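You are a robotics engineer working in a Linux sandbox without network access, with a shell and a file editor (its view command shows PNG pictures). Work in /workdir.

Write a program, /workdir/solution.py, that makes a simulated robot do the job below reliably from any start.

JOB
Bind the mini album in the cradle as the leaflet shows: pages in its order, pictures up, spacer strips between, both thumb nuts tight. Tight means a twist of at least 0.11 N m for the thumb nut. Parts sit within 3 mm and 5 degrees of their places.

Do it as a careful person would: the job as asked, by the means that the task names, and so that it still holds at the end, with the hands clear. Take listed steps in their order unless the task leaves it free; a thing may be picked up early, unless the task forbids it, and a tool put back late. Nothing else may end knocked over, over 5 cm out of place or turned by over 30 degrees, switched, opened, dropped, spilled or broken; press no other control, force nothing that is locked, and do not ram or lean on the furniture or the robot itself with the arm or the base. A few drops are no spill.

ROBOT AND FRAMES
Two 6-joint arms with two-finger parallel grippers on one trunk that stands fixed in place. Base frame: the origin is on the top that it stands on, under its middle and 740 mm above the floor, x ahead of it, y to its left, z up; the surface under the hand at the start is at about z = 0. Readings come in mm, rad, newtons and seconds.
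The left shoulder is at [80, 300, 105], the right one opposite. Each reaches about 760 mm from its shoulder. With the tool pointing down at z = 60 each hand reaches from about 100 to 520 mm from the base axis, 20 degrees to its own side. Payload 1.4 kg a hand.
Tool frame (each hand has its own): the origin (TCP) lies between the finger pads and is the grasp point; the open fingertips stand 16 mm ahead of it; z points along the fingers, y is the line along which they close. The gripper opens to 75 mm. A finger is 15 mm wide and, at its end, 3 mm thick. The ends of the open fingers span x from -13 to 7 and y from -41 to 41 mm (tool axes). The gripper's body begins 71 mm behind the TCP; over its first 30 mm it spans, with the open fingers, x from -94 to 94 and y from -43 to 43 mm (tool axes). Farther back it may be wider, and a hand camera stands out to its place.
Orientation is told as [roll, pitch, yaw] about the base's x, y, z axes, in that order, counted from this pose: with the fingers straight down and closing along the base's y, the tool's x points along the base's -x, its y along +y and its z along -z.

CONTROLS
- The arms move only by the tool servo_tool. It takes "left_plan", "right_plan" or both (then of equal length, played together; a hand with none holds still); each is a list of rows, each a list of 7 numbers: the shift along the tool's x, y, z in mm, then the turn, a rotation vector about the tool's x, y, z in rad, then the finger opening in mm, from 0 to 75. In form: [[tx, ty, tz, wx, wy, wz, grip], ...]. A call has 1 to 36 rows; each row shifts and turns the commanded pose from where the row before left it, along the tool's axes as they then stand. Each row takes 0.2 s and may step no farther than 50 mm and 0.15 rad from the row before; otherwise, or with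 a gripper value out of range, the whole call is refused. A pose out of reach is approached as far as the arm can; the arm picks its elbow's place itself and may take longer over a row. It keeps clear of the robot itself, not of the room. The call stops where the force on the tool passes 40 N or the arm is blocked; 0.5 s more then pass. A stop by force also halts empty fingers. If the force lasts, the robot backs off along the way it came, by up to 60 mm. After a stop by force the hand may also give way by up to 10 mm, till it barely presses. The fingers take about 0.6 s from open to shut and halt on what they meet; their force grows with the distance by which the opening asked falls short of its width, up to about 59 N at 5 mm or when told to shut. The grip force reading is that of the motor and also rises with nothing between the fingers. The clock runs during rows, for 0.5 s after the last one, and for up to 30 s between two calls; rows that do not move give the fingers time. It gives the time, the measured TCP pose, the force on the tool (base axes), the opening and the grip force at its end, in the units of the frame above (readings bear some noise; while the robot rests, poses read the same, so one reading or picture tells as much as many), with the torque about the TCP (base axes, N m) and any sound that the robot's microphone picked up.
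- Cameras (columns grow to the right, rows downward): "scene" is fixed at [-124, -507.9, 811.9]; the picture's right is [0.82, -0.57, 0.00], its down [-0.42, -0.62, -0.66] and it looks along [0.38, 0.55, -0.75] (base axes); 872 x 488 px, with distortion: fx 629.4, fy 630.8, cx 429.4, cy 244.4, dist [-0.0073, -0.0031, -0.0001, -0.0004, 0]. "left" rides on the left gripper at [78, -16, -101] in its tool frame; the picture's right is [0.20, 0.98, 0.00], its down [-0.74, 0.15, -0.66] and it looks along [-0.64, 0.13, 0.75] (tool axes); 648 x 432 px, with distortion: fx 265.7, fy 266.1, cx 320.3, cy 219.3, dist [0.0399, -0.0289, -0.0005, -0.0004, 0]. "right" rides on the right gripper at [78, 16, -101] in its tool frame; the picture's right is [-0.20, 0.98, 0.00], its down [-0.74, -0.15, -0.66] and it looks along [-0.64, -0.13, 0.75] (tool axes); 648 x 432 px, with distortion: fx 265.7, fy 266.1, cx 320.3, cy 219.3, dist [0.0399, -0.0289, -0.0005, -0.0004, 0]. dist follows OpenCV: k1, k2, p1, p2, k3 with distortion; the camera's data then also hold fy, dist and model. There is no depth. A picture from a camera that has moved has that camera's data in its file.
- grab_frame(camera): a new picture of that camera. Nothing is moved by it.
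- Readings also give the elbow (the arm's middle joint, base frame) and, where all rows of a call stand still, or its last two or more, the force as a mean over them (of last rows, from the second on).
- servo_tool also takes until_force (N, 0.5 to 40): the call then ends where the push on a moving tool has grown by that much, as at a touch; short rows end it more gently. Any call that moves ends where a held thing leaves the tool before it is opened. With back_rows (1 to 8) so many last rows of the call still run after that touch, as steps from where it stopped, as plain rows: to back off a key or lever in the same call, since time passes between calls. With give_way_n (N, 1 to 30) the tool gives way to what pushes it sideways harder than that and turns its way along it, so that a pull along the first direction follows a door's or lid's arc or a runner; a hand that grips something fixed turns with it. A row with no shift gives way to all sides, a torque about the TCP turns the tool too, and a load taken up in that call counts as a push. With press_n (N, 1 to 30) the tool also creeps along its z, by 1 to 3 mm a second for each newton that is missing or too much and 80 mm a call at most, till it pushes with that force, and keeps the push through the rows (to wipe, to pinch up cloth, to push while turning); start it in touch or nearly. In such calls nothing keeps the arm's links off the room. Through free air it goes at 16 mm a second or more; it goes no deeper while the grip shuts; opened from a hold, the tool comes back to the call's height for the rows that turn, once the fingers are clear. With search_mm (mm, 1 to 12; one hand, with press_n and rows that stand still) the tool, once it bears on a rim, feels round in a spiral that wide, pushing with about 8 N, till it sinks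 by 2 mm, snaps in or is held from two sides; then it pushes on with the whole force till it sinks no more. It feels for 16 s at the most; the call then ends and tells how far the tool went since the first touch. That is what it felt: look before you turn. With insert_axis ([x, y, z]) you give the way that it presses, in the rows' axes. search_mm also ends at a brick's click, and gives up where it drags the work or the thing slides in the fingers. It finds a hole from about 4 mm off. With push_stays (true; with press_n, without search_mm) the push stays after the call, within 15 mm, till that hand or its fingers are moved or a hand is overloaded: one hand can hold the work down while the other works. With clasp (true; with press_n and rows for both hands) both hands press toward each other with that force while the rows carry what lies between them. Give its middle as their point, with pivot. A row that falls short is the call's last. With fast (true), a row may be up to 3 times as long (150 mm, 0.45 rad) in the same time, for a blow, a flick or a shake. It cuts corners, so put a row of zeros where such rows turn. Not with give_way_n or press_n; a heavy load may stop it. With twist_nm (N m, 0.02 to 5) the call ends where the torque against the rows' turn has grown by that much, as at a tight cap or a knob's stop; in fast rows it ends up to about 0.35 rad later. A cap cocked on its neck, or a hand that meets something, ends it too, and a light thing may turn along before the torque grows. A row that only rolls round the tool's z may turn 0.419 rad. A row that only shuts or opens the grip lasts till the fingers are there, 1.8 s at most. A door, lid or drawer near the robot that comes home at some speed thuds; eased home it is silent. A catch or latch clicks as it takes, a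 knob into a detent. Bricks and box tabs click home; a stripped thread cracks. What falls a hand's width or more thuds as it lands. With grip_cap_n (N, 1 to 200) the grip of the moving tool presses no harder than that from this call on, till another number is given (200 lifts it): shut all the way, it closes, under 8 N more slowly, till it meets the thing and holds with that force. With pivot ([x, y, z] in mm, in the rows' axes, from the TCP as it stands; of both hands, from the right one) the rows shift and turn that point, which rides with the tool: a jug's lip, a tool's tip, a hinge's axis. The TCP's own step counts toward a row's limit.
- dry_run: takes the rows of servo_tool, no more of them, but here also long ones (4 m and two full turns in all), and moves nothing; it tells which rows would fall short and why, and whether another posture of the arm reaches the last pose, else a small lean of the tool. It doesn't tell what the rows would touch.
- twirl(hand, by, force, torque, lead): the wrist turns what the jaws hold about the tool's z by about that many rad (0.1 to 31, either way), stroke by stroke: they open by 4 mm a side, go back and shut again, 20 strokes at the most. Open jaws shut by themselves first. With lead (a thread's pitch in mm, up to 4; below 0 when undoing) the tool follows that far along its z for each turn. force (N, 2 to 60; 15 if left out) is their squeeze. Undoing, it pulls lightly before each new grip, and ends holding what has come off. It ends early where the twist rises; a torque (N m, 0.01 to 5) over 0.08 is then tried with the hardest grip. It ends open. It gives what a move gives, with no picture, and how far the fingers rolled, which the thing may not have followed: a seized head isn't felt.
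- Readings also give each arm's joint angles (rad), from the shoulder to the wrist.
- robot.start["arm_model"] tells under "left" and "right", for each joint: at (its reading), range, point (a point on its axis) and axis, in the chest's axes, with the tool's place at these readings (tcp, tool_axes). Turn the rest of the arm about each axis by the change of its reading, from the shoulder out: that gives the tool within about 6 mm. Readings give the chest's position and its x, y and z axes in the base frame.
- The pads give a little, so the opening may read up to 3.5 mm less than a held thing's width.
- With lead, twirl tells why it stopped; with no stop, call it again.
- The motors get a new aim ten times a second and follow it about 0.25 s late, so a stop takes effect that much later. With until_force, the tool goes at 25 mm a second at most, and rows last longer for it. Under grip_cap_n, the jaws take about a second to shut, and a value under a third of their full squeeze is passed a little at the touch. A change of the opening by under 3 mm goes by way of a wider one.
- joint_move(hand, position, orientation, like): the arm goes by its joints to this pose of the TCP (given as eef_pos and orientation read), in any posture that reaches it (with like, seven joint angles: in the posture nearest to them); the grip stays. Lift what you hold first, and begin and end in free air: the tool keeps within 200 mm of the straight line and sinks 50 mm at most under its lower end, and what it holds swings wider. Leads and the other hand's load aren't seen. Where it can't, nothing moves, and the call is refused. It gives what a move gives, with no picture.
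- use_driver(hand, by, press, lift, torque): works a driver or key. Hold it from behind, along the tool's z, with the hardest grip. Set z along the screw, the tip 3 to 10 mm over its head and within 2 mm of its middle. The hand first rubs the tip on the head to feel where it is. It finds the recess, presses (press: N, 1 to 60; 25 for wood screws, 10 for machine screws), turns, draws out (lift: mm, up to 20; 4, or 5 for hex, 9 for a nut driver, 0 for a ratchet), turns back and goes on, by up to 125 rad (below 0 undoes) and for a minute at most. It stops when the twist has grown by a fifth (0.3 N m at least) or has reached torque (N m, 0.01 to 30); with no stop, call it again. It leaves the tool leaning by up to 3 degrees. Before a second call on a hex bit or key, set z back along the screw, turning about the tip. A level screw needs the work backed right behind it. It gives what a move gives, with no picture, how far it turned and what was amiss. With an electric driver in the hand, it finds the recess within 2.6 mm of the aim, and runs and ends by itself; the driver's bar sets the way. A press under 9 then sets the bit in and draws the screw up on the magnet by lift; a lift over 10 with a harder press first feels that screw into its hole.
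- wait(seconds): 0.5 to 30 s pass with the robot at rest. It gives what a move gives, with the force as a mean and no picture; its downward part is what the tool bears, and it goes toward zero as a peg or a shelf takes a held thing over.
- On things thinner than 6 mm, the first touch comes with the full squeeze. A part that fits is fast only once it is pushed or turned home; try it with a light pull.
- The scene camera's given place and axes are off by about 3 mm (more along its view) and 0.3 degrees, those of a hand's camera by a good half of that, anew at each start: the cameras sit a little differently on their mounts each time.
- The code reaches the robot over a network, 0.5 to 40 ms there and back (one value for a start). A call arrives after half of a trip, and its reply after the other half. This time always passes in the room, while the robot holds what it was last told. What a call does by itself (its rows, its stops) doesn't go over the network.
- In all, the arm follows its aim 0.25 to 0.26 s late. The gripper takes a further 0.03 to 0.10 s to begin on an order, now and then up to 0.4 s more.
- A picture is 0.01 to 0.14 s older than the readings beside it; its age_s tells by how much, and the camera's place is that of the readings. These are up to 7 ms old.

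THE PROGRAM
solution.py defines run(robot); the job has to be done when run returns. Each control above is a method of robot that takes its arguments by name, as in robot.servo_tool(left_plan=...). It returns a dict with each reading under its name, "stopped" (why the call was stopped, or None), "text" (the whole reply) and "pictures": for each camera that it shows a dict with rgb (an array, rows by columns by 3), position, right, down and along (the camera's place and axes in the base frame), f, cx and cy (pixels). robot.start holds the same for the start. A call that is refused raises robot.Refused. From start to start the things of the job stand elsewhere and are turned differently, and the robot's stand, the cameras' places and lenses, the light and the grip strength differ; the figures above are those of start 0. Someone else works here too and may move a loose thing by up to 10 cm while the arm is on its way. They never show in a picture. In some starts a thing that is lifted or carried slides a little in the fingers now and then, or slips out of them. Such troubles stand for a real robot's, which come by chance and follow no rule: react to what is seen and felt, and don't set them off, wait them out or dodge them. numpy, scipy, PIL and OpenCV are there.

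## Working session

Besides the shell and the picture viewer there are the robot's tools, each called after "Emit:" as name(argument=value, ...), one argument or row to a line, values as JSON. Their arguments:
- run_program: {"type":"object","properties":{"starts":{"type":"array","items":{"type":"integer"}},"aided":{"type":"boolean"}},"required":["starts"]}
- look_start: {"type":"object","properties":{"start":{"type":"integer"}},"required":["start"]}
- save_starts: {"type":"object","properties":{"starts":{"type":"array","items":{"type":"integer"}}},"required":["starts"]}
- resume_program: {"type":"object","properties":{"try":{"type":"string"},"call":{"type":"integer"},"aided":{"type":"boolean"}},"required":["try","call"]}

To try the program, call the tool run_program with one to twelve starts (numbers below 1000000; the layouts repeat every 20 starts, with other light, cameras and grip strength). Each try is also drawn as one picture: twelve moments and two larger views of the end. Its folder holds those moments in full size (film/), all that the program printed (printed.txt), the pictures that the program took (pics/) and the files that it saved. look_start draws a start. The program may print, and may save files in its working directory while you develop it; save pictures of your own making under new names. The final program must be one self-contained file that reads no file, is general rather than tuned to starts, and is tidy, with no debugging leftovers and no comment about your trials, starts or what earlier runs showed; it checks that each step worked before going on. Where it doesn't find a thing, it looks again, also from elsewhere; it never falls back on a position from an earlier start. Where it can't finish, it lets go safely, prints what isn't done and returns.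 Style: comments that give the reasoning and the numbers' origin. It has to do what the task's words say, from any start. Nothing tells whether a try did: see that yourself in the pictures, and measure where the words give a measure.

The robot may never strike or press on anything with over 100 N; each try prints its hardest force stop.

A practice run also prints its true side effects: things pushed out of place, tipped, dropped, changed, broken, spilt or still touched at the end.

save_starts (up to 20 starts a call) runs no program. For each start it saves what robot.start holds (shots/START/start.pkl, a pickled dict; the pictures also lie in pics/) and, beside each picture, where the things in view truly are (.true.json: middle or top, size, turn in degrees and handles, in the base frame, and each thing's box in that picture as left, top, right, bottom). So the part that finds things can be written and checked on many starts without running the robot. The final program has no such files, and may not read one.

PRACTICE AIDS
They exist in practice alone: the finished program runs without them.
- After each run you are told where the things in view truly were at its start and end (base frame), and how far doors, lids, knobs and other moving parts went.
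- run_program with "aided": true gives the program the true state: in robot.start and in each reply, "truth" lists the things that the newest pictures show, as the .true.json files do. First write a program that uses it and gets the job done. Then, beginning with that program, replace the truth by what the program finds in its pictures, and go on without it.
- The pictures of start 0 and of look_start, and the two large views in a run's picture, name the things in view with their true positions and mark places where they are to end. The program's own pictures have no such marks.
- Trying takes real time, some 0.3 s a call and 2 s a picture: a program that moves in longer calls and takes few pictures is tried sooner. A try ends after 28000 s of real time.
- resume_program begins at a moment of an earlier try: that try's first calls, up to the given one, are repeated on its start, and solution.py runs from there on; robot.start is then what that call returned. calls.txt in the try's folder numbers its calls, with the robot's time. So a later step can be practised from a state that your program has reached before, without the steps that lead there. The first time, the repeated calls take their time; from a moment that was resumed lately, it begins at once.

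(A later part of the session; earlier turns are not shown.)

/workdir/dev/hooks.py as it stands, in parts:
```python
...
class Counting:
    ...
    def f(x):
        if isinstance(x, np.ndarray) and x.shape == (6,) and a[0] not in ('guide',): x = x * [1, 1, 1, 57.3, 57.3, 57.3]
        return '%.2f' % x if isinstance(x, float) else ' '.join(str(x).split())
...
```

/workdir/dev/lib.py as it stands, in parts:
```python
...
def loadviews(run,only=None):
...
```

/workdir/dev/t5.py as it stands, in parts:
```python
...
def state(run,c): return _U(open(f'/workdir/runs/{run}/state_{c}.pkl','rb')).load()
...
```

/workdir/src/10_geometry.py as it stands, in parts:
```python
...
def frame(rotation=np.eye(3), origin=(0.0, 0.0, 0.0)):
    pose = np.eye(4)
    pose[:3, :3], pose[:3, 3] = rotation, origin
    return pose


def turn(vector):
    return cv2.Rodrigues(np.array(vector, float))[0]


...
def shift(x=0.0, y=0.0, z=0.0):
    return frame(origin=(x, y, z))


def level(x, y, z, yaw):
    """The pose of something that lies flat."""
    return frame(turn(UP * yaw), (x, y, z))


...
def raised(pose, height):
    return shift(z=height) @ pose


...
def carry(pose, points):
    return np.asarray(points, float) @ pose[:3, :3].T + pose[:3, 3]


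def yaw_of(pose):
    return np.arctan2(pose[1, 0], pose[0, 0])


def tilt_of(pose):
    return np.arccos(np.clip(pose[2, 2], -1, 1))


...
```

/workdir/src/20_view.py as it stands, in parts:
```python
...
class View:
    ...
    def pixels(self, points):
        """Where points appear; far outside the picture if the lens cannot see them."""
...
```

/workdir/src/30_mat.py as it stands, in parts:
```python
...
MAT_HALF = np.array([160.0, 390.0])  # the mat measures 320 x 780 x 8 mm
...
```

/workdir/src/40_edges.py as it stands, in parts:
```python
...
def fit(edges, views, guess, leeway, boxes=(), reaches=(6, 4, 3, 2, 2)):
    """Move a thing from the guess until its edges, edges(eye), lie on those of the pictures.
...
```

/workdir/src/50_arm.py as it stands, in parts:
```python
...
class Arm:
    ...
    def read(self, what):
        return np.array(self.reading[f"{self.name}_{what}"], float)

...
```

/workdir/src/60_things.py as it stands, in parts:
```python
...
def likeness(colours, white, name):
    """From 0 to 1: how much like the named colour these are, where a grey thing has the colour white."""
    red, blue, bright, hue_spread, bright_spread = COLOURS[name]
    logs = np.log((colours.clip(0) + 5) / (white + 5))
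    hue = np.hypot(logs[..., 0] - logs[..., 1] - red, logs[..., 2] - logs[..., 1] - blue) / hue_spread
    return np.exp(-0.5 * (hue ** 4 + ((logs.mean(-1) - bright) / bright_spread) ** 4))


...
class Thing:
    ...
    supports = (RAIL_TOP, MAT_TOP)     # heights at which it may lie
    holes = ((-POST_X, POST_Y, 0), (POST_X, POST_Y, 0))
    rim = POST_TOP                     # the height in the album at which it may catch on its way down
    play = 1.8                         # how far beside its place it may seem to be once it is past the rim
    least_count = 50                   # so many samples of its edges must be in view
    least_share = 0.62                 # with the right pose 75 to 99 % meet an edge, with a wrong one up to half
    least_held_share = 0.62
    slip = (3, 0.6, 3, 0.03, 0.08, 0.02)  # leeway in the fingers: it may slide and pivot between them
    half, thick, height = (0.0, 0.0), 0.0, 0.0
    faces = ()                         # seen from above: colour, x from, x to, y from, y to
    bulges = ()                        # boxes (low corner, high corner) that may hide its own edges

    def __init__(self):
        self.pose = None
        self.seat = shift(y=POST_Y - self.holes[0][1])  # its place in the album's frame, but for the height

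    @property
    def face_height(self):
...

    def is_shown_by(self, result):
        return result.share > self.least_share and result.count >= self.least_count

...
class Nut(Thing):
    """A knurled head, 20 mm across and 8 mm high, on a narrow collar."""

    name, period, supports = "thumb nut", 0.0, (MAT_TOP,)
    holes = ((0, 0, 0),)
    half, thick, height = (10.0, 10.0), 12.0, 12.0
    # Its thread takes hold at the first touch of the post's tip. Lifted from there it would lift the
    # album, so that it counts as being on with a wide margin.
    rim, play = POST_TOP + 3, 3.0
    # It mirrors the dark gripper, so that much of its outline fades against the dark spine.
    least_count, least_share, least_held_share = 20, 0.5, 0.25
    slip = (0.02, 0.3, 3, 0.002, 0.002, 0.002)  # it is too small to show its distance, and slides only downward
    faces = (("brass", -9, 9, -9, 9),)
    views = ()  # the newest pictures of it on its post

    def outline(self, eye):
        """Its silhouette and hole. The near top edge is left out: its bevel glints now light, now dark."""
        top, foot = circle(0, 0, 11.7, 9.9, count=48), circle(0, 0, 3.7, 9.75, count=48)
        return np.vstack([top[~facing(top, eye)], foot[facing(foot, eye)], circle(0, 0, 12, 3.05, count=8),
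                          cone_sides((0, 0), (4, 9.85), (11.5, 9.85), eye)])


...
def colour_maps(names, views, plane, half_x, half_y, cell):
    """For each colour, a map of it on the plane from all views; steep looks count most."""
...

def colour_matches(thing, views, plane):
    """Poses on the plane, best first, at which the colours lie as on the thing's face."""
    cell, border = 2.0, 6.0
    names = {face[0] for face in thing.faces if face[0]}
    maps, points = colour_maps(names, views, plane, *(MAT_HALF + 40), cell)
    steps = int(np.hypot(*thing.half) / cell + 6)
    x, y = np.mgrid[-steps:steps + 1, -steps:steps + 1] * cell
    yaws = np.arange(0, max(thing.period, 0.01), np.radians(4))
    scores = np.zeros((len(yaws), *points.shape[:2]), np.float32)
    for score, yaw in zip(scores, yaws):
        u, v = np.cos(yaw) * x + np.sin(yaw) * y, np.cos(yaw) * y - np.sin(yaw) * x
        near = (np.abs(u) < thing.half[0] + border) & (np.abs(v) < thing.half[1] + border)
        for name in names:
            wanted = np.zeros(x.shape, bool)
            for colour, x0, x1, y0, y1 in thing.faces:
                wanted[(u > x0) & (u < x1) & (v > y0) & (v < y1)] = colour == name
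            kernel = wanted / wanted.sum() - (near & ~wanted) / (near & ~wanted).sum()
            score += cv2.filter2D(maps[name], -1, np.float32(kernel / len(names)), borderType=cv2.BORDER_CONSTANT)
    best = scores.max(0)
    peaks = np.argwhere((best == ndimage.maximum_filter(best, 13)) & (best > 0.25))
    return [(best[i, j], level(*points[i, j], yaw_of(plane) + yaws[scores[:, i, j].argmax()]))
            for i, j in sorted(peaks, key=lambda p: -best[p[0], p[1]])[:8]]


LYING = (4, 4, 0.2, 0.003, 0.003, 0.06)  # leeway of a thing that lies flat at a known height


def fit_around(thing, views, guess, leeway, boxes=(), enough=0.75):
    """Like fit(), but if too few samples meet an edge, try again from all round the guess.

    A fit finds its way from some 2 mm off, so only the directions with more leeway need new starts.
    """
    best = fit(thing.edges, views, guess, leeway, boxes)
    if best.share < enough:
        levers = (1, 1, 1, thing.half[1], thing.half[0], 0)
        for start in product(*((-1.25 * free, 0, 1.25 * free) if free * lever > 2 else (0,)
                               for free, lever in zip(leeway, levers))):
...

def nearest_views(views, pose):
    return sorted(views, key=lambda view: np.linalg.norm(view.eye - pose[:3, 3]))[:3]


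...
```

Emit:
run_program(
  starts=[0,1,2,3,4,13],
  aided=true,
)

```text
start 0: the program ran to its end; ended at 289 s after 247 calls; force stops 0; side effects: none; picture: runs/034_start0/film.png
truly, at the start (base frame, mm): binding cradle middle [230.0, 20.0, 23.0], turned -90.0 degrees; post cover middle [225.0, -295.0, 42.0], turned -90.0 degrees; spacer strip middle [182.0, -145.0, 22.0], turned -89.0 degrees; album page middle [335.0, 181.0, 23.0], turned -87.0 degrees; spacer strip middle [236.0, -145.0, 22.0], turned -92.0 degrees; album page middle [225.0, 331.0, 23.0], turned -89.0 degrees; spacer strip middle [290.0, -145.0, 22.0], turned -90.0 degrees; album page middle [335.0, 331.0, 23.0], turned -91.0 degrees; spacer strip middle [344.0, -145.0, 22.0], turned -88.0 degrees; album page middle [225.0, 181.0, 23.0], turned -93.0 degrees; spacer strip middle [398.0, -145.0, 22.0], turned -91.0 degrees; patterned cover middle [335.0, -295.0, 22.0], turned -92.0 degrees; thumb nut middle [360.0, 55.0, 14.0], turned 90.0 degrees; thumb nut middle [351.0, -30.0, 14.0], turned -4.0 degrees; drying rest middle [280.0, 335.0, 14.0], turned -90.0 degrees; drying rest middle [280.0, -295.0, 14.0], turned -90.0 degrees
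truly, at the end (base frame, mm): binding cradle middle [230.0, 20.0, 23.0], turned -90.0 degrees; post cover middle [231.0, 20.0, 54.0], turned -90.0 degrees; spacer strip middle [191.0, -94.0, 26.0], turned -87.0 degrees; album page middle [335.0, 181.0, 23.0], turned -87.0 degrees; spacer strip middle [236.0, -145.0, 22.0], turned -92.0 degrees; album page middle [158.0, 13.0, 18.0], turned -90.0 degrees; spacer strip middle [258.0, -81.0, 29.0], turned -89.0 degrees; album page middle [335.0, 331.0, 23.0], turned -91.0 degrees; spacer strip middle [250.0, 20.0, 37.0], turned 90.0 degrees; album page middle [219.0, 16.0, 58.0], turned -90.0 degrees; spacer strip middle [398.0, -145.0, 22.0], turned -91.0 degrees; patterned cover middle [223.0, 20.0, 55.0], turned -90.0 degrees; thumb nut middle [170.0, 57.0, 26.0], turned 71.0 degrees; thumb nut middle [317.0, -27.0, 14.0], turned 12.0 degrees; project board middle [290.0, 20.0, 4.0], turned -90.0 degrees; drying rest middle [280.0, 185.0, 14.0], turned -90.0 degrees

start 1: the program ran to its end; ended at 272 s after 230 calls; force stops 0; side effects: none; picture: runs/034_start1/film.png
truly, at the start (base frame, mm): binding cradle middle [248.0, 68.0, 23.0], turned 171.0 degrees; post cover middle [225.0, -245.0, 42.0], turned -90.0 degrees; spacer strip middle [182.0, -95.0, 22.0], turned -89.0 degrees; album page middle [335.0, 231.0, 23.0], turned -87.0 degrees; spacer strip middle [236.0, -95.0, 22.0], turned -92.0 degrees; album page middle [225.0, 381.0, 23.0], turned -89.0 degrees; spacer strip middle [290.0, -95.0, 22.0], turned -90.0 degrees; album page middle [335.0, 381.0, 23.0], turned -91.0 degrees; spacer strip middle [344.0, -95.0, 22.0], turned -88.0 degrees; album page middle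 [225.0, 231.0, 23.0], turned -93.0 degrees; spacer strip middle [398.0, -95.0, 22.0], turned -91.0 degrees; patterned cover middle [335.0, -245.0, 22.0], turned -92.0 degrees; thumb nut middle [360.0, 105.0, 14.0], turned 90.0 degrees; thumb nut middle [360.0, 35.0, 14.0], turned 90.0 degrees; drying rest middle [280.0, -245.0, 14.0], turned -90.0 degrees; drying rest middle [280.0, 235.0, 14.0], turned -90.0 degrees
truly, at the end (base frame, mm): binding cradle middle [248.0, 68.0, 23.0], turned 171.0 degrees; post cover middle [248.0, 68.0, 54.0], turned -9.0 degrees; spacer strip middle [251.0, 86.0, 37.0], turned 172.0 degrees; album page middle [335.0, 231.0, 23.0], turned -87.0 degrees; spacer strip middle [236.0, -95.0, 22.0], turned -92.0 degrees; album page middle [253.0, 66.0, 42.0], turned -8.0 degrees; spacer strip middle [290.0, -95.0, 22.0], turned -90.0 degrees; album page middle [335.0, 381.0, 23.0], turned -91.0 degrees; spacer strip middle [300.0, -38.0, 26.0], turned -126.0 degrees; album page middle [233.0, 132.0, 37.0], turned -53.0 degrees; spacer strip middle [398.0, -95.0, 22.0], turned -91.0 degrees; patterned cover middle [293.0, -139.0, 26.0], turned -54.0 degrees; thumb nut middle [217.0, 92.0, 80.0], turned 124.0 degrees; thumb nut middle [403.0, 26.0, 14.0], turned 59.0 degrees; project board middle [290.0, 70.0, 4.0], turned -90.0 degrees; drying rest middle [280.0, 235.0, 14.0], turned -90.0 degrees

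start 2: the program ran to its end; ended at 275 s after 232 calls; force stops 0; side effects: none; picture: runs/034_start2/film.png
truly, at the start (base frame, mm): binding cradle middle [230.0, -80.0, 23.0], turned -90.0 degrees; post cover middle [225.0, -395.0, 42.0], turned -90.0 degrees; spacer strip middle [182.0, -245.0, 22.0], turned -89.0 degrees; album page middle [335.0, 81.0, 23.0], turned -87.0 degrees; spacer strip middle [236.0, -245.0, 22.0], turned -92.0 degrees; album page middle [225.0, 231.0, 23.0], turned -89.0 degrees; spacer strip middle [290.0, -245.0, 22.0], turned -90.0 degrees; album page middle [335.0, 231.0, 23.0], turned -91.0 degrees; spacer strip middle [344.0, -245.0, 22.0], turned -88.0 degrees; album page middle [225.0, 81.0, 23.0], turned -93.0 degrees; spacer strip middle [398.0, -245.0, 22.0], turned -91.0 degrees; patterned cover middle [335.0, -395.0, 22.0], turned -92.0 degrees; thumb nut middle [351.0, -28.0, 14.0], turned 14.0 degrees; thumb nut middle [367.0, -130.0, 14.0], turned -36.0 degrees; drying rest middle [290.0, -245.0, 14.0], turned -90.0 degrees; drying rest middle [280.0, 235.0, 14.0], turned -90.0 degrees
truly, at the end (base frame, mm): binding cradle middle [230.0, -80.0, 23.0], turned -90.0 degrees; post cover middle [231.0, -80.0, 54.0], turned -90.0 degrees; spacer strip middle [182.0, -90.0, 36.0], turned -24.0 degrees; album page middle [335.0, 81.0, 23.0], turned -87.0 degrees; spacer strip middle [236.0, -244.0, 22.0], turned -92.0 degrees; album page middle [135.0, 13.0, 12.0], turned -89.0 degrees; spacer strip middle [250.0, -80.0, 37.0], turned 90.0 degrees; album page middle [335.0, 231.0, 23.0], turned -91.0 degrees; spacer strip middle [231.0, -113.0, 41.0], turned 46.0 degrees; album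 page middle [182.0, -29.0, 31.0], turned -89.0 degrees; spacer strip middle [398.0, -245.0, 22.0], turned -91.0 degrees; patterned cover middle [213.0, -167.0, 39.0], turned -87.0 degrees; thumb nut middle [298.0, -62.0, 14.0], turned 35.0 degrees; thumb nut middle [331.0, -129.0, 14.0], turned -21.0 degrees; drying rest middle [280.0, 85.0, 14.0], turned -90.0 degrees; project board middle [290.0, -80.0, 4.0], turned -90.0 degrees

start 3: the program ran to its end; ended at 255 s after 223 calls; force stops 0; side effects: none; picture: runs/034_start3/film.png
truly, at the start (base frame, mm): binding cradle middle [280.0, 20.0, 23.0], turned -90.0 degrees; post cover middle [275.0, -295.0, 42.0], turned -90.0 degrees; spacer strip middle [232.0, -145.0, 22.0], turned -89.0 degrees; album page middle [385.0, 181.0, 23.0], turned -87.0 degrees; spacer strip middle [286.0, -145.0, 22.0], turned -92.0 degrees; album page middle [275.0, 331.0, 23.0], turned -89.0 degrees; spacer strip middle [340.0, -145.0, 22.0], turned -90.0 degrees; album page middle [385.0, 331.0, 23.0], turned -91.0 degrees; spacer strip middle [394.0, -145.0, 22.0], turned -88.0 degrees; album page middle [275.0, 181.0, 23.0], turned -93.0 degrees; spacer strip middle [448.0, -145.0, 22.0], turned -91.0 degrees; patterned cover middle [385.0, -295.0, 22.0], turned -92.0 degrees; thumb nut middle [410.0, 55.0, 14.0], turned 90.0 degrees; thumb nut middle [410.0, -15.0, 14.0], turned 90.0 degrees; drying rest middle [330.0, -295.0, 14.0], turned -90.0 degrees; drying rest middle [330.0, 335.0, 14.0], turned -90.0 degrees
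truly, at the end (base frame, mm): binding cradle middle [280.0, 20.0, 23.0], turned -90.0 degrees; post cover middle [280.0, 20.0, 54.0], turned -90.0 degrees; spacer strip middle [242.0, -83.0, 29.0], turned -83.0 degrees; album page middle [385.0, 181.0, 23.0], turned -87.0 degrees; spacer strip middle [286.0, -145.0, 22.0], turned -92.0 degrees; album page middle [245.0, 191.0, 28.0], turned -89.0 degrees; spacer strip middle [327.0, -71.0, 22.0], turned -100.0 degrees; album page middle [385.0, 331.0, 23.0], turned -91.0 degrees; spacer strip middle [300.0, 20.0, 37.0], turned -90.0 degrees; album page middle [275.0, 181.0, 23.0], turned -93.0 degrees; spacer strip middle [448.0, -145.0, 22.0], turned -91.0 degrees; patterned cover middle [189.0, -31.0, 10.0], turned -88.0 degrees; thumb nut middle [299.0, 55.0, 80.0], turned 126.0 degrees; thumb nut middle [410.0, -15.0, 14.0], turned 90.0 degrees; project board middle [340.0, 20.0, 4.0], turned -90.0 degrees; drying rest middle [330.0, 185.0, 14.0], turned -90.0 degrees

start 4: the program ran to its end; ended at 288 s after 249 calls; force stops 0; side effects: none; picture: runs/034_start4/film.png
truly, at the start (base frame, mm): binding cradle middle [280.0, 70.0, 23.0], turned -90.0 degrees; post cover middle [275.0, -245.0, 42.0], turned -90.0 degrees; spacer strip middle [232.0, -95.0, 22.0], turned -89.0 degrees; album page middle [385.0, 231.0, 23.0], turned -87.0 degrees; spacer strip middle [286.0, -95.0, 22.0], turned -92.0 degrees; album page middle [275.0, 381.0, 23.0], turned -89.0 degrees; spacer strip middle [340.0, -95.0, 22.0], turned -90.0 degrees; album page middle [385.0, 381.0, 23.0], turned -91.0 degrees; spacer strip middle [394.0, -95.0, 22.0], turned -88.0 degrees; album page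 middle [275.0, 231.0, 23.0], turned -93.0 degrees; spacer strip middle [448.0, -95.0, 22.0], turned -91.0 degrees; patterned cover middle [385.0, -245.0, 22.0], turned -92.0 degrees; thumb nut middle [410.0, 105.0, 14.0], turned 90.0 degrees; thumb nut middle [391.0, 34.0, 14.0], turned -76.0 degrees; drying rest middle [330.0, -245.0, 14.0], turned -90.0 degrees; drying rest middle [330.0, 235.0, 14.0], turned -90.0 degrees
truly, at the end (base frame, mm): binding cradle middle [280.0, 70.0, 23.0], turned -90.0 degrees; post cover middle [281.0, 70.0, 54.0], turned -90.0 degrees; spacer strip middle [248.0, 40.0, 44.0], turned -92.0 degrees; album page middle [385.0, 231.0, 23.0], turned -87.0 degrees; spacer strip middle [286.0, -95.0, 22.0], turned -92.0 degrees; album page middle [249.0, 253.0, 29.0], turned -90.0 degrees; spacer strip middle [259.0, 56.0, 41.0], turned -90.0 degrees; album page middle [385.0, 381.0, 23.0], turned -91.0 degrees; spacer strip middle [300.0, 69.0, 37.0], turned -90.0 degrees; album page middle [275.0, 231.0, 23.0], turned -93.0 degrees; spacer strip middle [448.0, -95.0, 22.0], turned -91.0 degrees; patterned cover middle [219.0, 39.0, 25.0], turned -92.0 degrees; thumb nut middle [337.0, 104.0, 18.0], turned 90.0 degrees; thumb nut middle [194.0, 117.0, 14.0], turned -86.0 degrees; project board middle [340.0, 70.0, 4.0], turned -90.0 degrees; drying rest middle [330.0, 235.0, 14.0], turned -90.0 degrees

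start 13: the program ran to its end; ended at 256 s after 217 calls; force stops 0; side effects: none; picture: runs/034_start13/film.png
truly, at the start (base frame, mm): binding cradle middle [266.0, 68.0, 23.0], turned -67.0 degrees; post cover middle [275.0, -245.0, 42.0], turned -90.0 degrees; spacer strip middle [232.0, -95.0, 22.0], turned -89.0 degrees; album page middle [385.0, 231.0, 23.0], turned -87.0 degrees; spacer strip middle [286.0, -95.0, 22.0], turned -92.0 degrees; album page middle [275.0, 381.0, 23.0], turned -89.0 degrees; spacer strip middle [340.0, -95.0, 22.0], turned -90.0 degrees; album page middle [385.0, 381.0, 23.0], turned -91.0 degrees; spacer strip middle [394.0, -95.0, 22.0], turned -88.0 degrees; album page middle [275.0, 231.0, 23.0], turned -93.0 degrees; spacer strip middle [448.0, -95.0, 22.0], turned -91.0 degrees; patterned cover middle [385.0, -245.0, 22.0], turned -92.0 degrees; thumb nut middle [410.0, 105.0, 14.0], turned 90.0 degrees; thumb nut middle [421.0, 45.0, 14.0], turned -172.0 degrees; drying rest middle [330.0, 235.0, 14.0], turned -90.0 degrees; drying rest middle [330.0, -245.0, 14.0], turned -90.0 degrees
truly, at the end (base frame, mm): binding cradle middle [266.0, 68.0, 23.0], turned -67.0 degrees; post cover middle [267.0, 68.0, 54.0], turned -67.0 degrees; spacer strip middle [236.0, -23.0, 22.0], turned -79.0 degrees; album page middle [385.0, 231.0, 23.0], turned -87.0 degrees; spacer strip middle [286.0, -95.0, 22.0], turned -92.0 degrees; album page middle [246.0, 236.0, 28.0], turned -79.0 degrees; spacer strip middle [340.0, -95.0, 22.0], turned -90.0 degrees; album page middle [385.0, 381.0, 23.0], turned -91.0 degrees; spacer strip middle [285.0, 76.0, 37.0], turned -67.0 degrees; album page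 middle [275.0, 231.0, 23.0], turned -93.0 degrees; spacer strip middle [448.0, -95.0, 22.0], turned -91.0 degrees; patterned cover middle [327.0, -152.0, 25.0], turned -86.0 degrees; thumb nut middle [258.0, 93.0, 45.0], turned 117.0 degrees; thumb nut middle [366.0, 56.0, 14.0], turned -158.0 degrees; project board middle [340.0, 70.0, 4.0], turned -90.0 degrees; drying rest middle [330.0, 235.0, 14.0], turned -90.0 degrees
```

```bash
cd /workdir/runs; for r in 034_start*; do grep -h DROP $r/notes.txt | cut -d' ' -f5- | sed "s/^/${r:4} /"; done; python - <<'E'
import cv2,glob,numpy as np
print(sorted(glob.glob('/workdir/runs/034_start0/film/*'))[-4:])
E
```

```text
start0 spacer strip 0.32 ([191.0, -91.0, 26.0], -89.0, 16, [9.0, 44.0])
start0 green page 1.00 ([168.0, 12.0, 26.0], -89.0, 33, [8.0, 44.0])
start0 thumb nut 0.23 ([317.0, -27.0, 14.0], 12.0, 0, [8.0, 20.0])
start0 patterned cover 1.02 ([223.0, 20.0, 55.0], -90.0, 39, [35.0, 75.0])
start0 thumb nut 0.77 ([170.0, 57.0, 26.0], 71.0, 166, [18.0, 35.0])
start0 blue page 1.04 ([219.0, 16.0, 58.0], -90.0, 39, [37.0, 78.0])
start0 spacer strip 0.38 ([258.0, -81.0, 29.0], -89.0, 16, [12.0, 47.0])
start1 spacer strip 0.40 ([304.0, -39.0, 25.0], -128.0, 20, [8.0, 41.0])
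start1 green page 1.01 ([253.0, 68.0, 42.0], -9.0, 1, [39.0, 45.0])
start1 thumb nut 0.33 ([360.0, 105.0, 14.0], 90.0, 0, [8.0, 20.0])
start1 patterned cover 0.42 ([293.0, -139.0, 26.0], -54.0, 4, [21.0, 32.0])
start1 thumb nut 1.05 ([217.0, 92.0, 80.0], 124.0, 0, [74.0, 86.0])
start1 blue page 0.40 ([233.0, 132.0, 37.0], -53.0, 13, [20.0, 54.0])
start13 spacer strip 0.46 ([236.0, -23.0, 22.0], -79.0, 0, [20.0, 24.0])
start13 green page 0.42 ([246.0, 236.0, 28.0], -79.0, 12, [16.0, 41.0])
start13 thumb nut 0.31 ([366.0, 56.0, 14.0], -158.0, 0, [8.0, 20.0])
start13 patterned cover 0.22 ([327.0, -152.0, 25.0], -86.0, 4, [20.0, 31.0])
start13 thumb nut 0.84 ([258.0, 93.0, 45.0], 117.0, 0, [39.0, 51.0])
start2 spacer strip 0.75 ([225.0, -113.0, 41.0], 57.0, 179, [38.0, 43.0])
start2 green page 0.26 ([210.0, 149.0, 28.0], -90.0, 6, [19.0, 36.0])
start2 thumb nut 0.22 ([331.0, -129.0, 14.0], -21.0, 0, [8.0, 20.0])
start2 patterned cover 0.71 ([214.0, -174.0, 39.0], -91.0, 12, [24.0, 54.0])
start2 thumb nut 0.35 ([298.0, -62.0, 14.0], 35.0, 0, [8.0, 20.0])
start2 blue page 1.04 ([183.0, -29.0, 32.0], -90.0, 48, [8.0, 55.0])
start2 spacer strip 0.82 ([182.0, -90.0, 36.0], -24.0, 34, [8.0, 63.0])
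start3 spacer strip 0.49 ([300.0, 20.0, 37.0], -90.0, 0, [35.0, 39.0])
start3 green page 0.44 ([245.0, 191.0, 28.0], -89.0, 12, [18.0, 38.0])
start3 thumb nut 0.01 ([410.0, -15.0, 14.0], 90.0, 0, [8.0, 20.0])
start3 patterned cover 0.85 ([189.0, -31.0, 10.0], -88.0, 180, [8.0, 11.0])
start3 thumb nut 1.03 ([299.0, 55.0, 80.0], 126.0, 0, [74.0, 86.0])
start3 spacer strip 0.37 ([242.0, -83.0, 29.0], -83.0, 16, [11.0, 46.0])
start4 spacer strip 0.91 ([261.0, 56.0, 41.0], -90.0, 0, [39.0, 43.0])
start4 green page 0.40 ([249.0, 253.0, 29.0], -90.0, 12, [19.0, 39.0])
start4 thumb nut 0.48 ([337.0, 104.0, 18.0], 90.0, 90, [5.0, 31.0])
start4 patterned cover 0.92 ([222.0, 41.0, 26.0], -89.0, 34, [8.0, 44.0])
start4 thumb nut 1.00 ([247.0, 107.0, 46.0], -41.0, 49, [32.0, 61.0])
start4 spacer strip 0.85 ([259.0, 56.0, 41.0], -90.0, 2, [38.0, 43.0])
['/workdir/runs/034_start0/film/08_178s.png', '/workdir/runs/034_start0/film/09_211s.png', '/workdir/runs/034_start0/film/10_247s.png', '/workdir/runs/034_start0/film/11_289s.png']
```

```bash
cd /workdir; python - <<'E'
p='src/60_things.py'; s=open(p).read()
a=s.index("def colour_matches("); b=s.index("LYING = ")
s=s[:a]+'''def colour_matches(thing, views, plane):
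    """Scores and poses on the plane, best first, at which the colours lie as on the thing's face."""
    cell = 2.0
    steps = int(np.hypot(*thing.half) / cell + 6)
    x, y = np.mgrid[-steps:steps + 1, -steps:steps + 1] * cell
    maps, points = colour_maps(thing.pattern(x, y), views, plane, *(MAT_HALF + 40), cell)
    yaws = np.arange(0, max(thing.period, 0.01), np.radians(4))
    scores = np.zeros((len(yaws), *points.shape[:2]), np.float32)
    for score, yaw in zip(scores, yaws):
        pattern = thing.pattern(np.cos(yaw) * x + np.sin(yaw) * y, np.cos(yaw) * y - np.sin(yaw) * x)
        for name, weights in pattern.items():
            score += cv2.filter2D(maps[name], -1, weights, borderType=cv2.BORDER_CONSTANT)
    best = scores.max(0)
    peaks = np.argwhere((best == ndimage.maximum_filter(best, 13)) & (best > 0.25))
    return [(best[i, j], level(*points[i, j], yaw_of(plane) + yaws[scores[:, i, j].argmax()]))
            for i, j in sorted(peaks, key=lambda p: -best[p[0], p[1]])[:8]]


def colour_fit(thing, views, guess):
    """The pose of the thing's face, at any height and tilt, that suits the colours best (a cross-entropy search)."""
    x, y = np.meshgrid(*(np.linspace(-half - 5.5, half + 5.5, int(half / 3) + 12) for half in thing.half))
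    face, pattern = np.c_[x.ravel(), y.ravel(), np.zeros(x.size)], thing.pattern(x.ravel(), y.ravel())
    maps = [(view, np.float32(likeness(view.soft, view.mat_colour, name) * view.free), weights)
            for view in views for name, weights in pattern.items()]
    mean, spread, random = np.zeros(6), np.array(thing.tumble), np.random.default_rng(0)
    for _ in range(16):
        trials = mean + spread * random.standard_normal((160, 6))
        points = np.array([carry(guess @ frame(turn(trial[3:]), trial[:3]), face) for trial in trials])
        scores = sum(cv2.remap(likes, np.float32(view.pixels(points)), None, cv2.INTER_LINEAR) @ weights
                     for view, likes, weights in maps)
        best = trials[np.argsort(-scores)[:16]]
        mean, spread = best.mean(0), (spread + best.std(0)) / 2
    return guess @ frame(turn(mean[3:]), mean[:3])


'''+s[b:]
s=s.replace('''    def is_shown_by(self, result):''','''    def pattern(self, x, y):
        """For each of its colours, weights of these points: positive where it belongs, negative up to 6 mm round it."""
        near = (np.abs(x) < self.half[0] + 6) & (np.abs(y) < self.half[1] + 6)
        wanted = {face[0]: np.zeros(x.shape, bool) for face in self.faces if face[0]}
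        for colour, x0, x1, y0, y1 in self.faces:
            for name in wanted:
                wanted[name][(x > x0) & (x < x1) & (y > y0) & (y < y1)] = name == colour
        return {name: np.float32((inside / inside.sum() - (near & ~inside) / (near & ~inside).sum()) / len(wanted))
                for name, inside in wanted.items()}

    def is_shown_by(self, result):''')
s=s.replace('''    half, thick, height = (0.0, 0.0), 0.0, 0.0
''','''    tumble = (8, 8, 12, 0.35, 0.2, 0.15)  # leeway from where its colours lie, after a fall
    half, thick, height = (0.0, 0.0), 0.0, 0.0
''')
s=s.replace('''    faces = (("brass", -9, 9, -9, 9),)
''','''    tumble = (5, 5, 12, 0.002, 0.002, 0.002)
    faces = (("brass", -9, 9, -9, 9),)
''')
s=s.replace('''def nearest_views(views, pose):
    return sorted(views, key=lambda view: np.linalg.norm(view.eye - pose[:3, 3]))[:3]
''','''def nearest_views(views, pose, count=3):
    return sorted(views, key=lambda view: np.linalg.norm(view.eye - pose[:3, 3]))[:count]
''')
s+='''

def search_fallen(thing, views, mat, others):
    """The best pose of a thing that may lie aslant on anything, apart from the others of its kind."""
    def is_new(pose):
        return all(np.linalg.norm((pose - other.pose)[:2, 3]) > 6 for other in others if other.pose is not None)

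    found = []
    for height in (15, 35, 60):
        for _, face in [match for match in colour_matches(thing, views, raised(mat, height)) if is_new(match[1])][:3]:
            near = nearest_views(views, face, 5)
            guess = colour_fit(thing, near, face) @ shift(z=-thing.face_height)
            result = fit(thing.edges, near, guess, np.array(thing.tumble) / 3, reaches=(8, 6, 4, 3, 2, 2))
            DBG.append((height, face, guess, result))
            if thing.is_shown_by(result) and is_new(result.pose):
                found.append(result)
    return max(found, key=lambda result: result.share).pose if found else None
'''
open(p,'w').write(s)
E
cd dev; cat > t9.py <<'E'
from t5 import *
import time,lib,re
lib.DBG=DBG=[]
for run in sys.argv[1:]:
    run='034_start'+run
    job=state(run,max(int(f.split('_')[-1][:-4]) for f in glob.glob(f'/workdir/runs/{run}/state_*.pkl')))
    V=loadviews(run)[-18:]; V=[v for v in V if v.sure]
    T={}
    for v in V:
        for t in v.truth: T[(t['name'],tuple(t['centre']))]=t
    T=list(T.values())
    for part in (job.strips[1], job.pages['green'], job.nuts[0], job.top_cover, job.pages['blue']):
        key = part.name if 'cover' in part.name else part.name.split()[-1]
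        others=[]
        if key=='strip':
            others=[job.strips[0]]+[s for s in job.strips[3:]]
        DBG.clear(); t0=time.time()
        pose=search_fallen(part,V,job.mat,others)
        def truth(p):
            c=carry(p,(0,0,part.height/2)); t=min((t for t in T if t['name'].endswith(key)),key=lambda t:np.linalg.norm(t['centre']-c))
            return f"{(c-t['centre']).round(0)} tilt {np.degrees(tilt_of(p)):.0f}/{t['tilt']} z{t['centre'][2]}"
        print(run[4:],part.name,'%.0fs'%(time.time()-t0),None if pose is None else truth(pose),'|',' '.join('%.2f'%d[3].share for d in DBG))
        if pose is None:
            for d in sorted(DBG,key=lambda d:-d[3].share)[:1]: print('     ',d[0],truth(d[2]),truth(d[3].pose),'%.2f'%d[3].share)
E
(python t9.py 1 3 13 > /tmp/a.txt &  python t9.py 0 2 4 > /tmp/b.txt; wait); cat /tmp/a.txt /tmp/b.txt
```

```text
start1 spacer strip 6s [ 0.  1. -0.] tilt 1/0 z26.0 | 0.95 0.99 0.95 0.93 0.99 0.53
start1 green page 10s [-3.  1. -0.] tilt 1/1 z42.0 | 0.76 0.41 0.38 0.41 0.41
start1 thumb nut 6s [ 1.  1. -3.] tilt 0/180 z14.0 | 0.44 0.41 0.36 0.41 0.88 0.36 0.29 0.39 0.40
start1 patterned cover 23s [ 1. -0.  0.] tilt 4/4 z26.0 | 0.93 0.36 0.33 0.93 0.35 0.31 0.95 0.54 0.65
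start1 blue page 9s [-3.  4. -1.] tilt 13/13 z37.0 | 0.93 0.39 0.93 0.39 0.94 0.39
start3 spacer strip 8s [ 0.  1. -0.] tilt 1/180 z22.0 | 0.99 0.98 0.98 0.98 0.99 0.98 0.99 0.54
start3 green page 10s [ 1.  6. -0.] tilt 11/12 z28.0 | 0.85 0.40 0.85 0.40 0.86 0.40
start3 thumb nut 5s [-0.  0. -0.] tilt 0/0 z14.0 | 0.45 0.36 0.97 0.39 0.97 0.27 0.29 0.37 0.39
start3 patterned cover 22s None | 0.36 0.45 0.47 0.40 0.32 0.39 0.54 0.45 0.37
      60 [329.  65.   5.] tilt 79/180 z10.0 [333.  64.   0.] tilt 71/180 z10.0 0.54
start3 blue page 8s [0. 5. 0.] tilt 2/0 z23.0 | 0.69 0.40 0.70 0.40 0.69
start13 spacer strip 8s [ 3. -1. -0.] tilt 1/0 z22.0 | 0.98 0.44 0.41 0.97 0.97 0.98 0.97 0.42
start13 green page 9s [1. 4. 0.] tilt 13/12 z28.0 | 0.94 0.39 0.94 0.38 0.94 0.39
start13 thumb nut 5s [ 2. -0. -0.] tilt 0/0 z14.0 | 0.41 0.96 0.32 0.35 0.43 0.85 0.30 0.31 0.38
start13 patterned cover 19s [2. 1. 0.] tilt 3/4 z25.0 | 0.85 0.26 0.46 0.89 0.40 0.44 0.89 0.19 0.26
start13 blue page 9s [1. 4. 0.] tilt 1/0 z23.0 | 0.65 0.38 0.65 0.28 0.65
start0 spacer strip 8s [-1.  1. -1.] tilt 16/16 z26.0 | 1.00 0.98 1.00 0.98 0.98 1.00 0.98
start0 green page 11s [-1.  5. -0.] tilt 13/14 z18.0 | 0.88 0.88 0.39 0.88 0.41 0.88 0.88
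start0 thumb nut 6s [-1.  1. -0.] tilt 1/0 z14.0 | 0.96 0.42 0.39 0.36 0.79 0.43 0.31 0.47 0.39
start0 patterned cover 25s None | 0.35 0.51 0.51 0.48 0.49 0.35 0.47 0.52 0.52
      60 [251. 156. -21.] tilt 94/39 z55.0 [251. 156. -20.] tilt 93/39 z55.0 0.52
start0 blue page 6s [-0.  6. -0.] tilt 37/39 z58.0 | 0.47 0.76
start2 spacer strip 7s None | 0.45 0.98 0.43 0.42 0.98 0.47
      35 [-0.  2. -3.] tilt 3/0 z22.0 [-1.  1. -0.] tilt 1/0 z22.0 0.98
start2 green page 10s [-1.  5.  0.] tilt 14/15 z12.0 | 0.91 0.36 0.91 0.36 0.40 0.34
start2 thumb nut 6s [-1.  1. -1.] tilt 0/0 z14.0 | 0.37 0.98 0.49 0.36 0.98 0.31 0.33 0.28 0.36
start2 patterned cover 23s [-1.  1.  0.] tilt 12/12 z39.0 | 0.89 0.36 0.42 0.89 0.41 0.44 0.89 0.53 0.53
start2 blue page 9s [0. 5. 1.] tilt 45/47 z31.0 | 0.68 0.37 0.68 0.44 0.30 0.45
start4 spacer strip 8s [ 0. -1.  0.] tilt 2/2 z44.0 | 0.89 0.90 0.91 0.89 0.98 0.89 0.89 0.98 0.60
start4 green page 9s [-0.  4. -0.] tilt 12/12 z29.0 | 0.84 0.48 0.84 0.49 0.84 0.49
start4 thumb nut 5s [-0. -1. -1.] tilt 0/0 z14.0 | 0.92 0.42 0.42 0.91 0.42 0.40 0.33 0.41 0.41
start4 patterned cover 22s [309.  60. -21.] tilt 140/32 z25.0 | 0.43 0.43 0.44 0.47 0.34 0.48 0.67 0.42 0.37
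start4 blue page 7s [0. 4. 0.] tilt 1/0 z23.0 | 0.73 0.41 0.73 0.41 0.73
```

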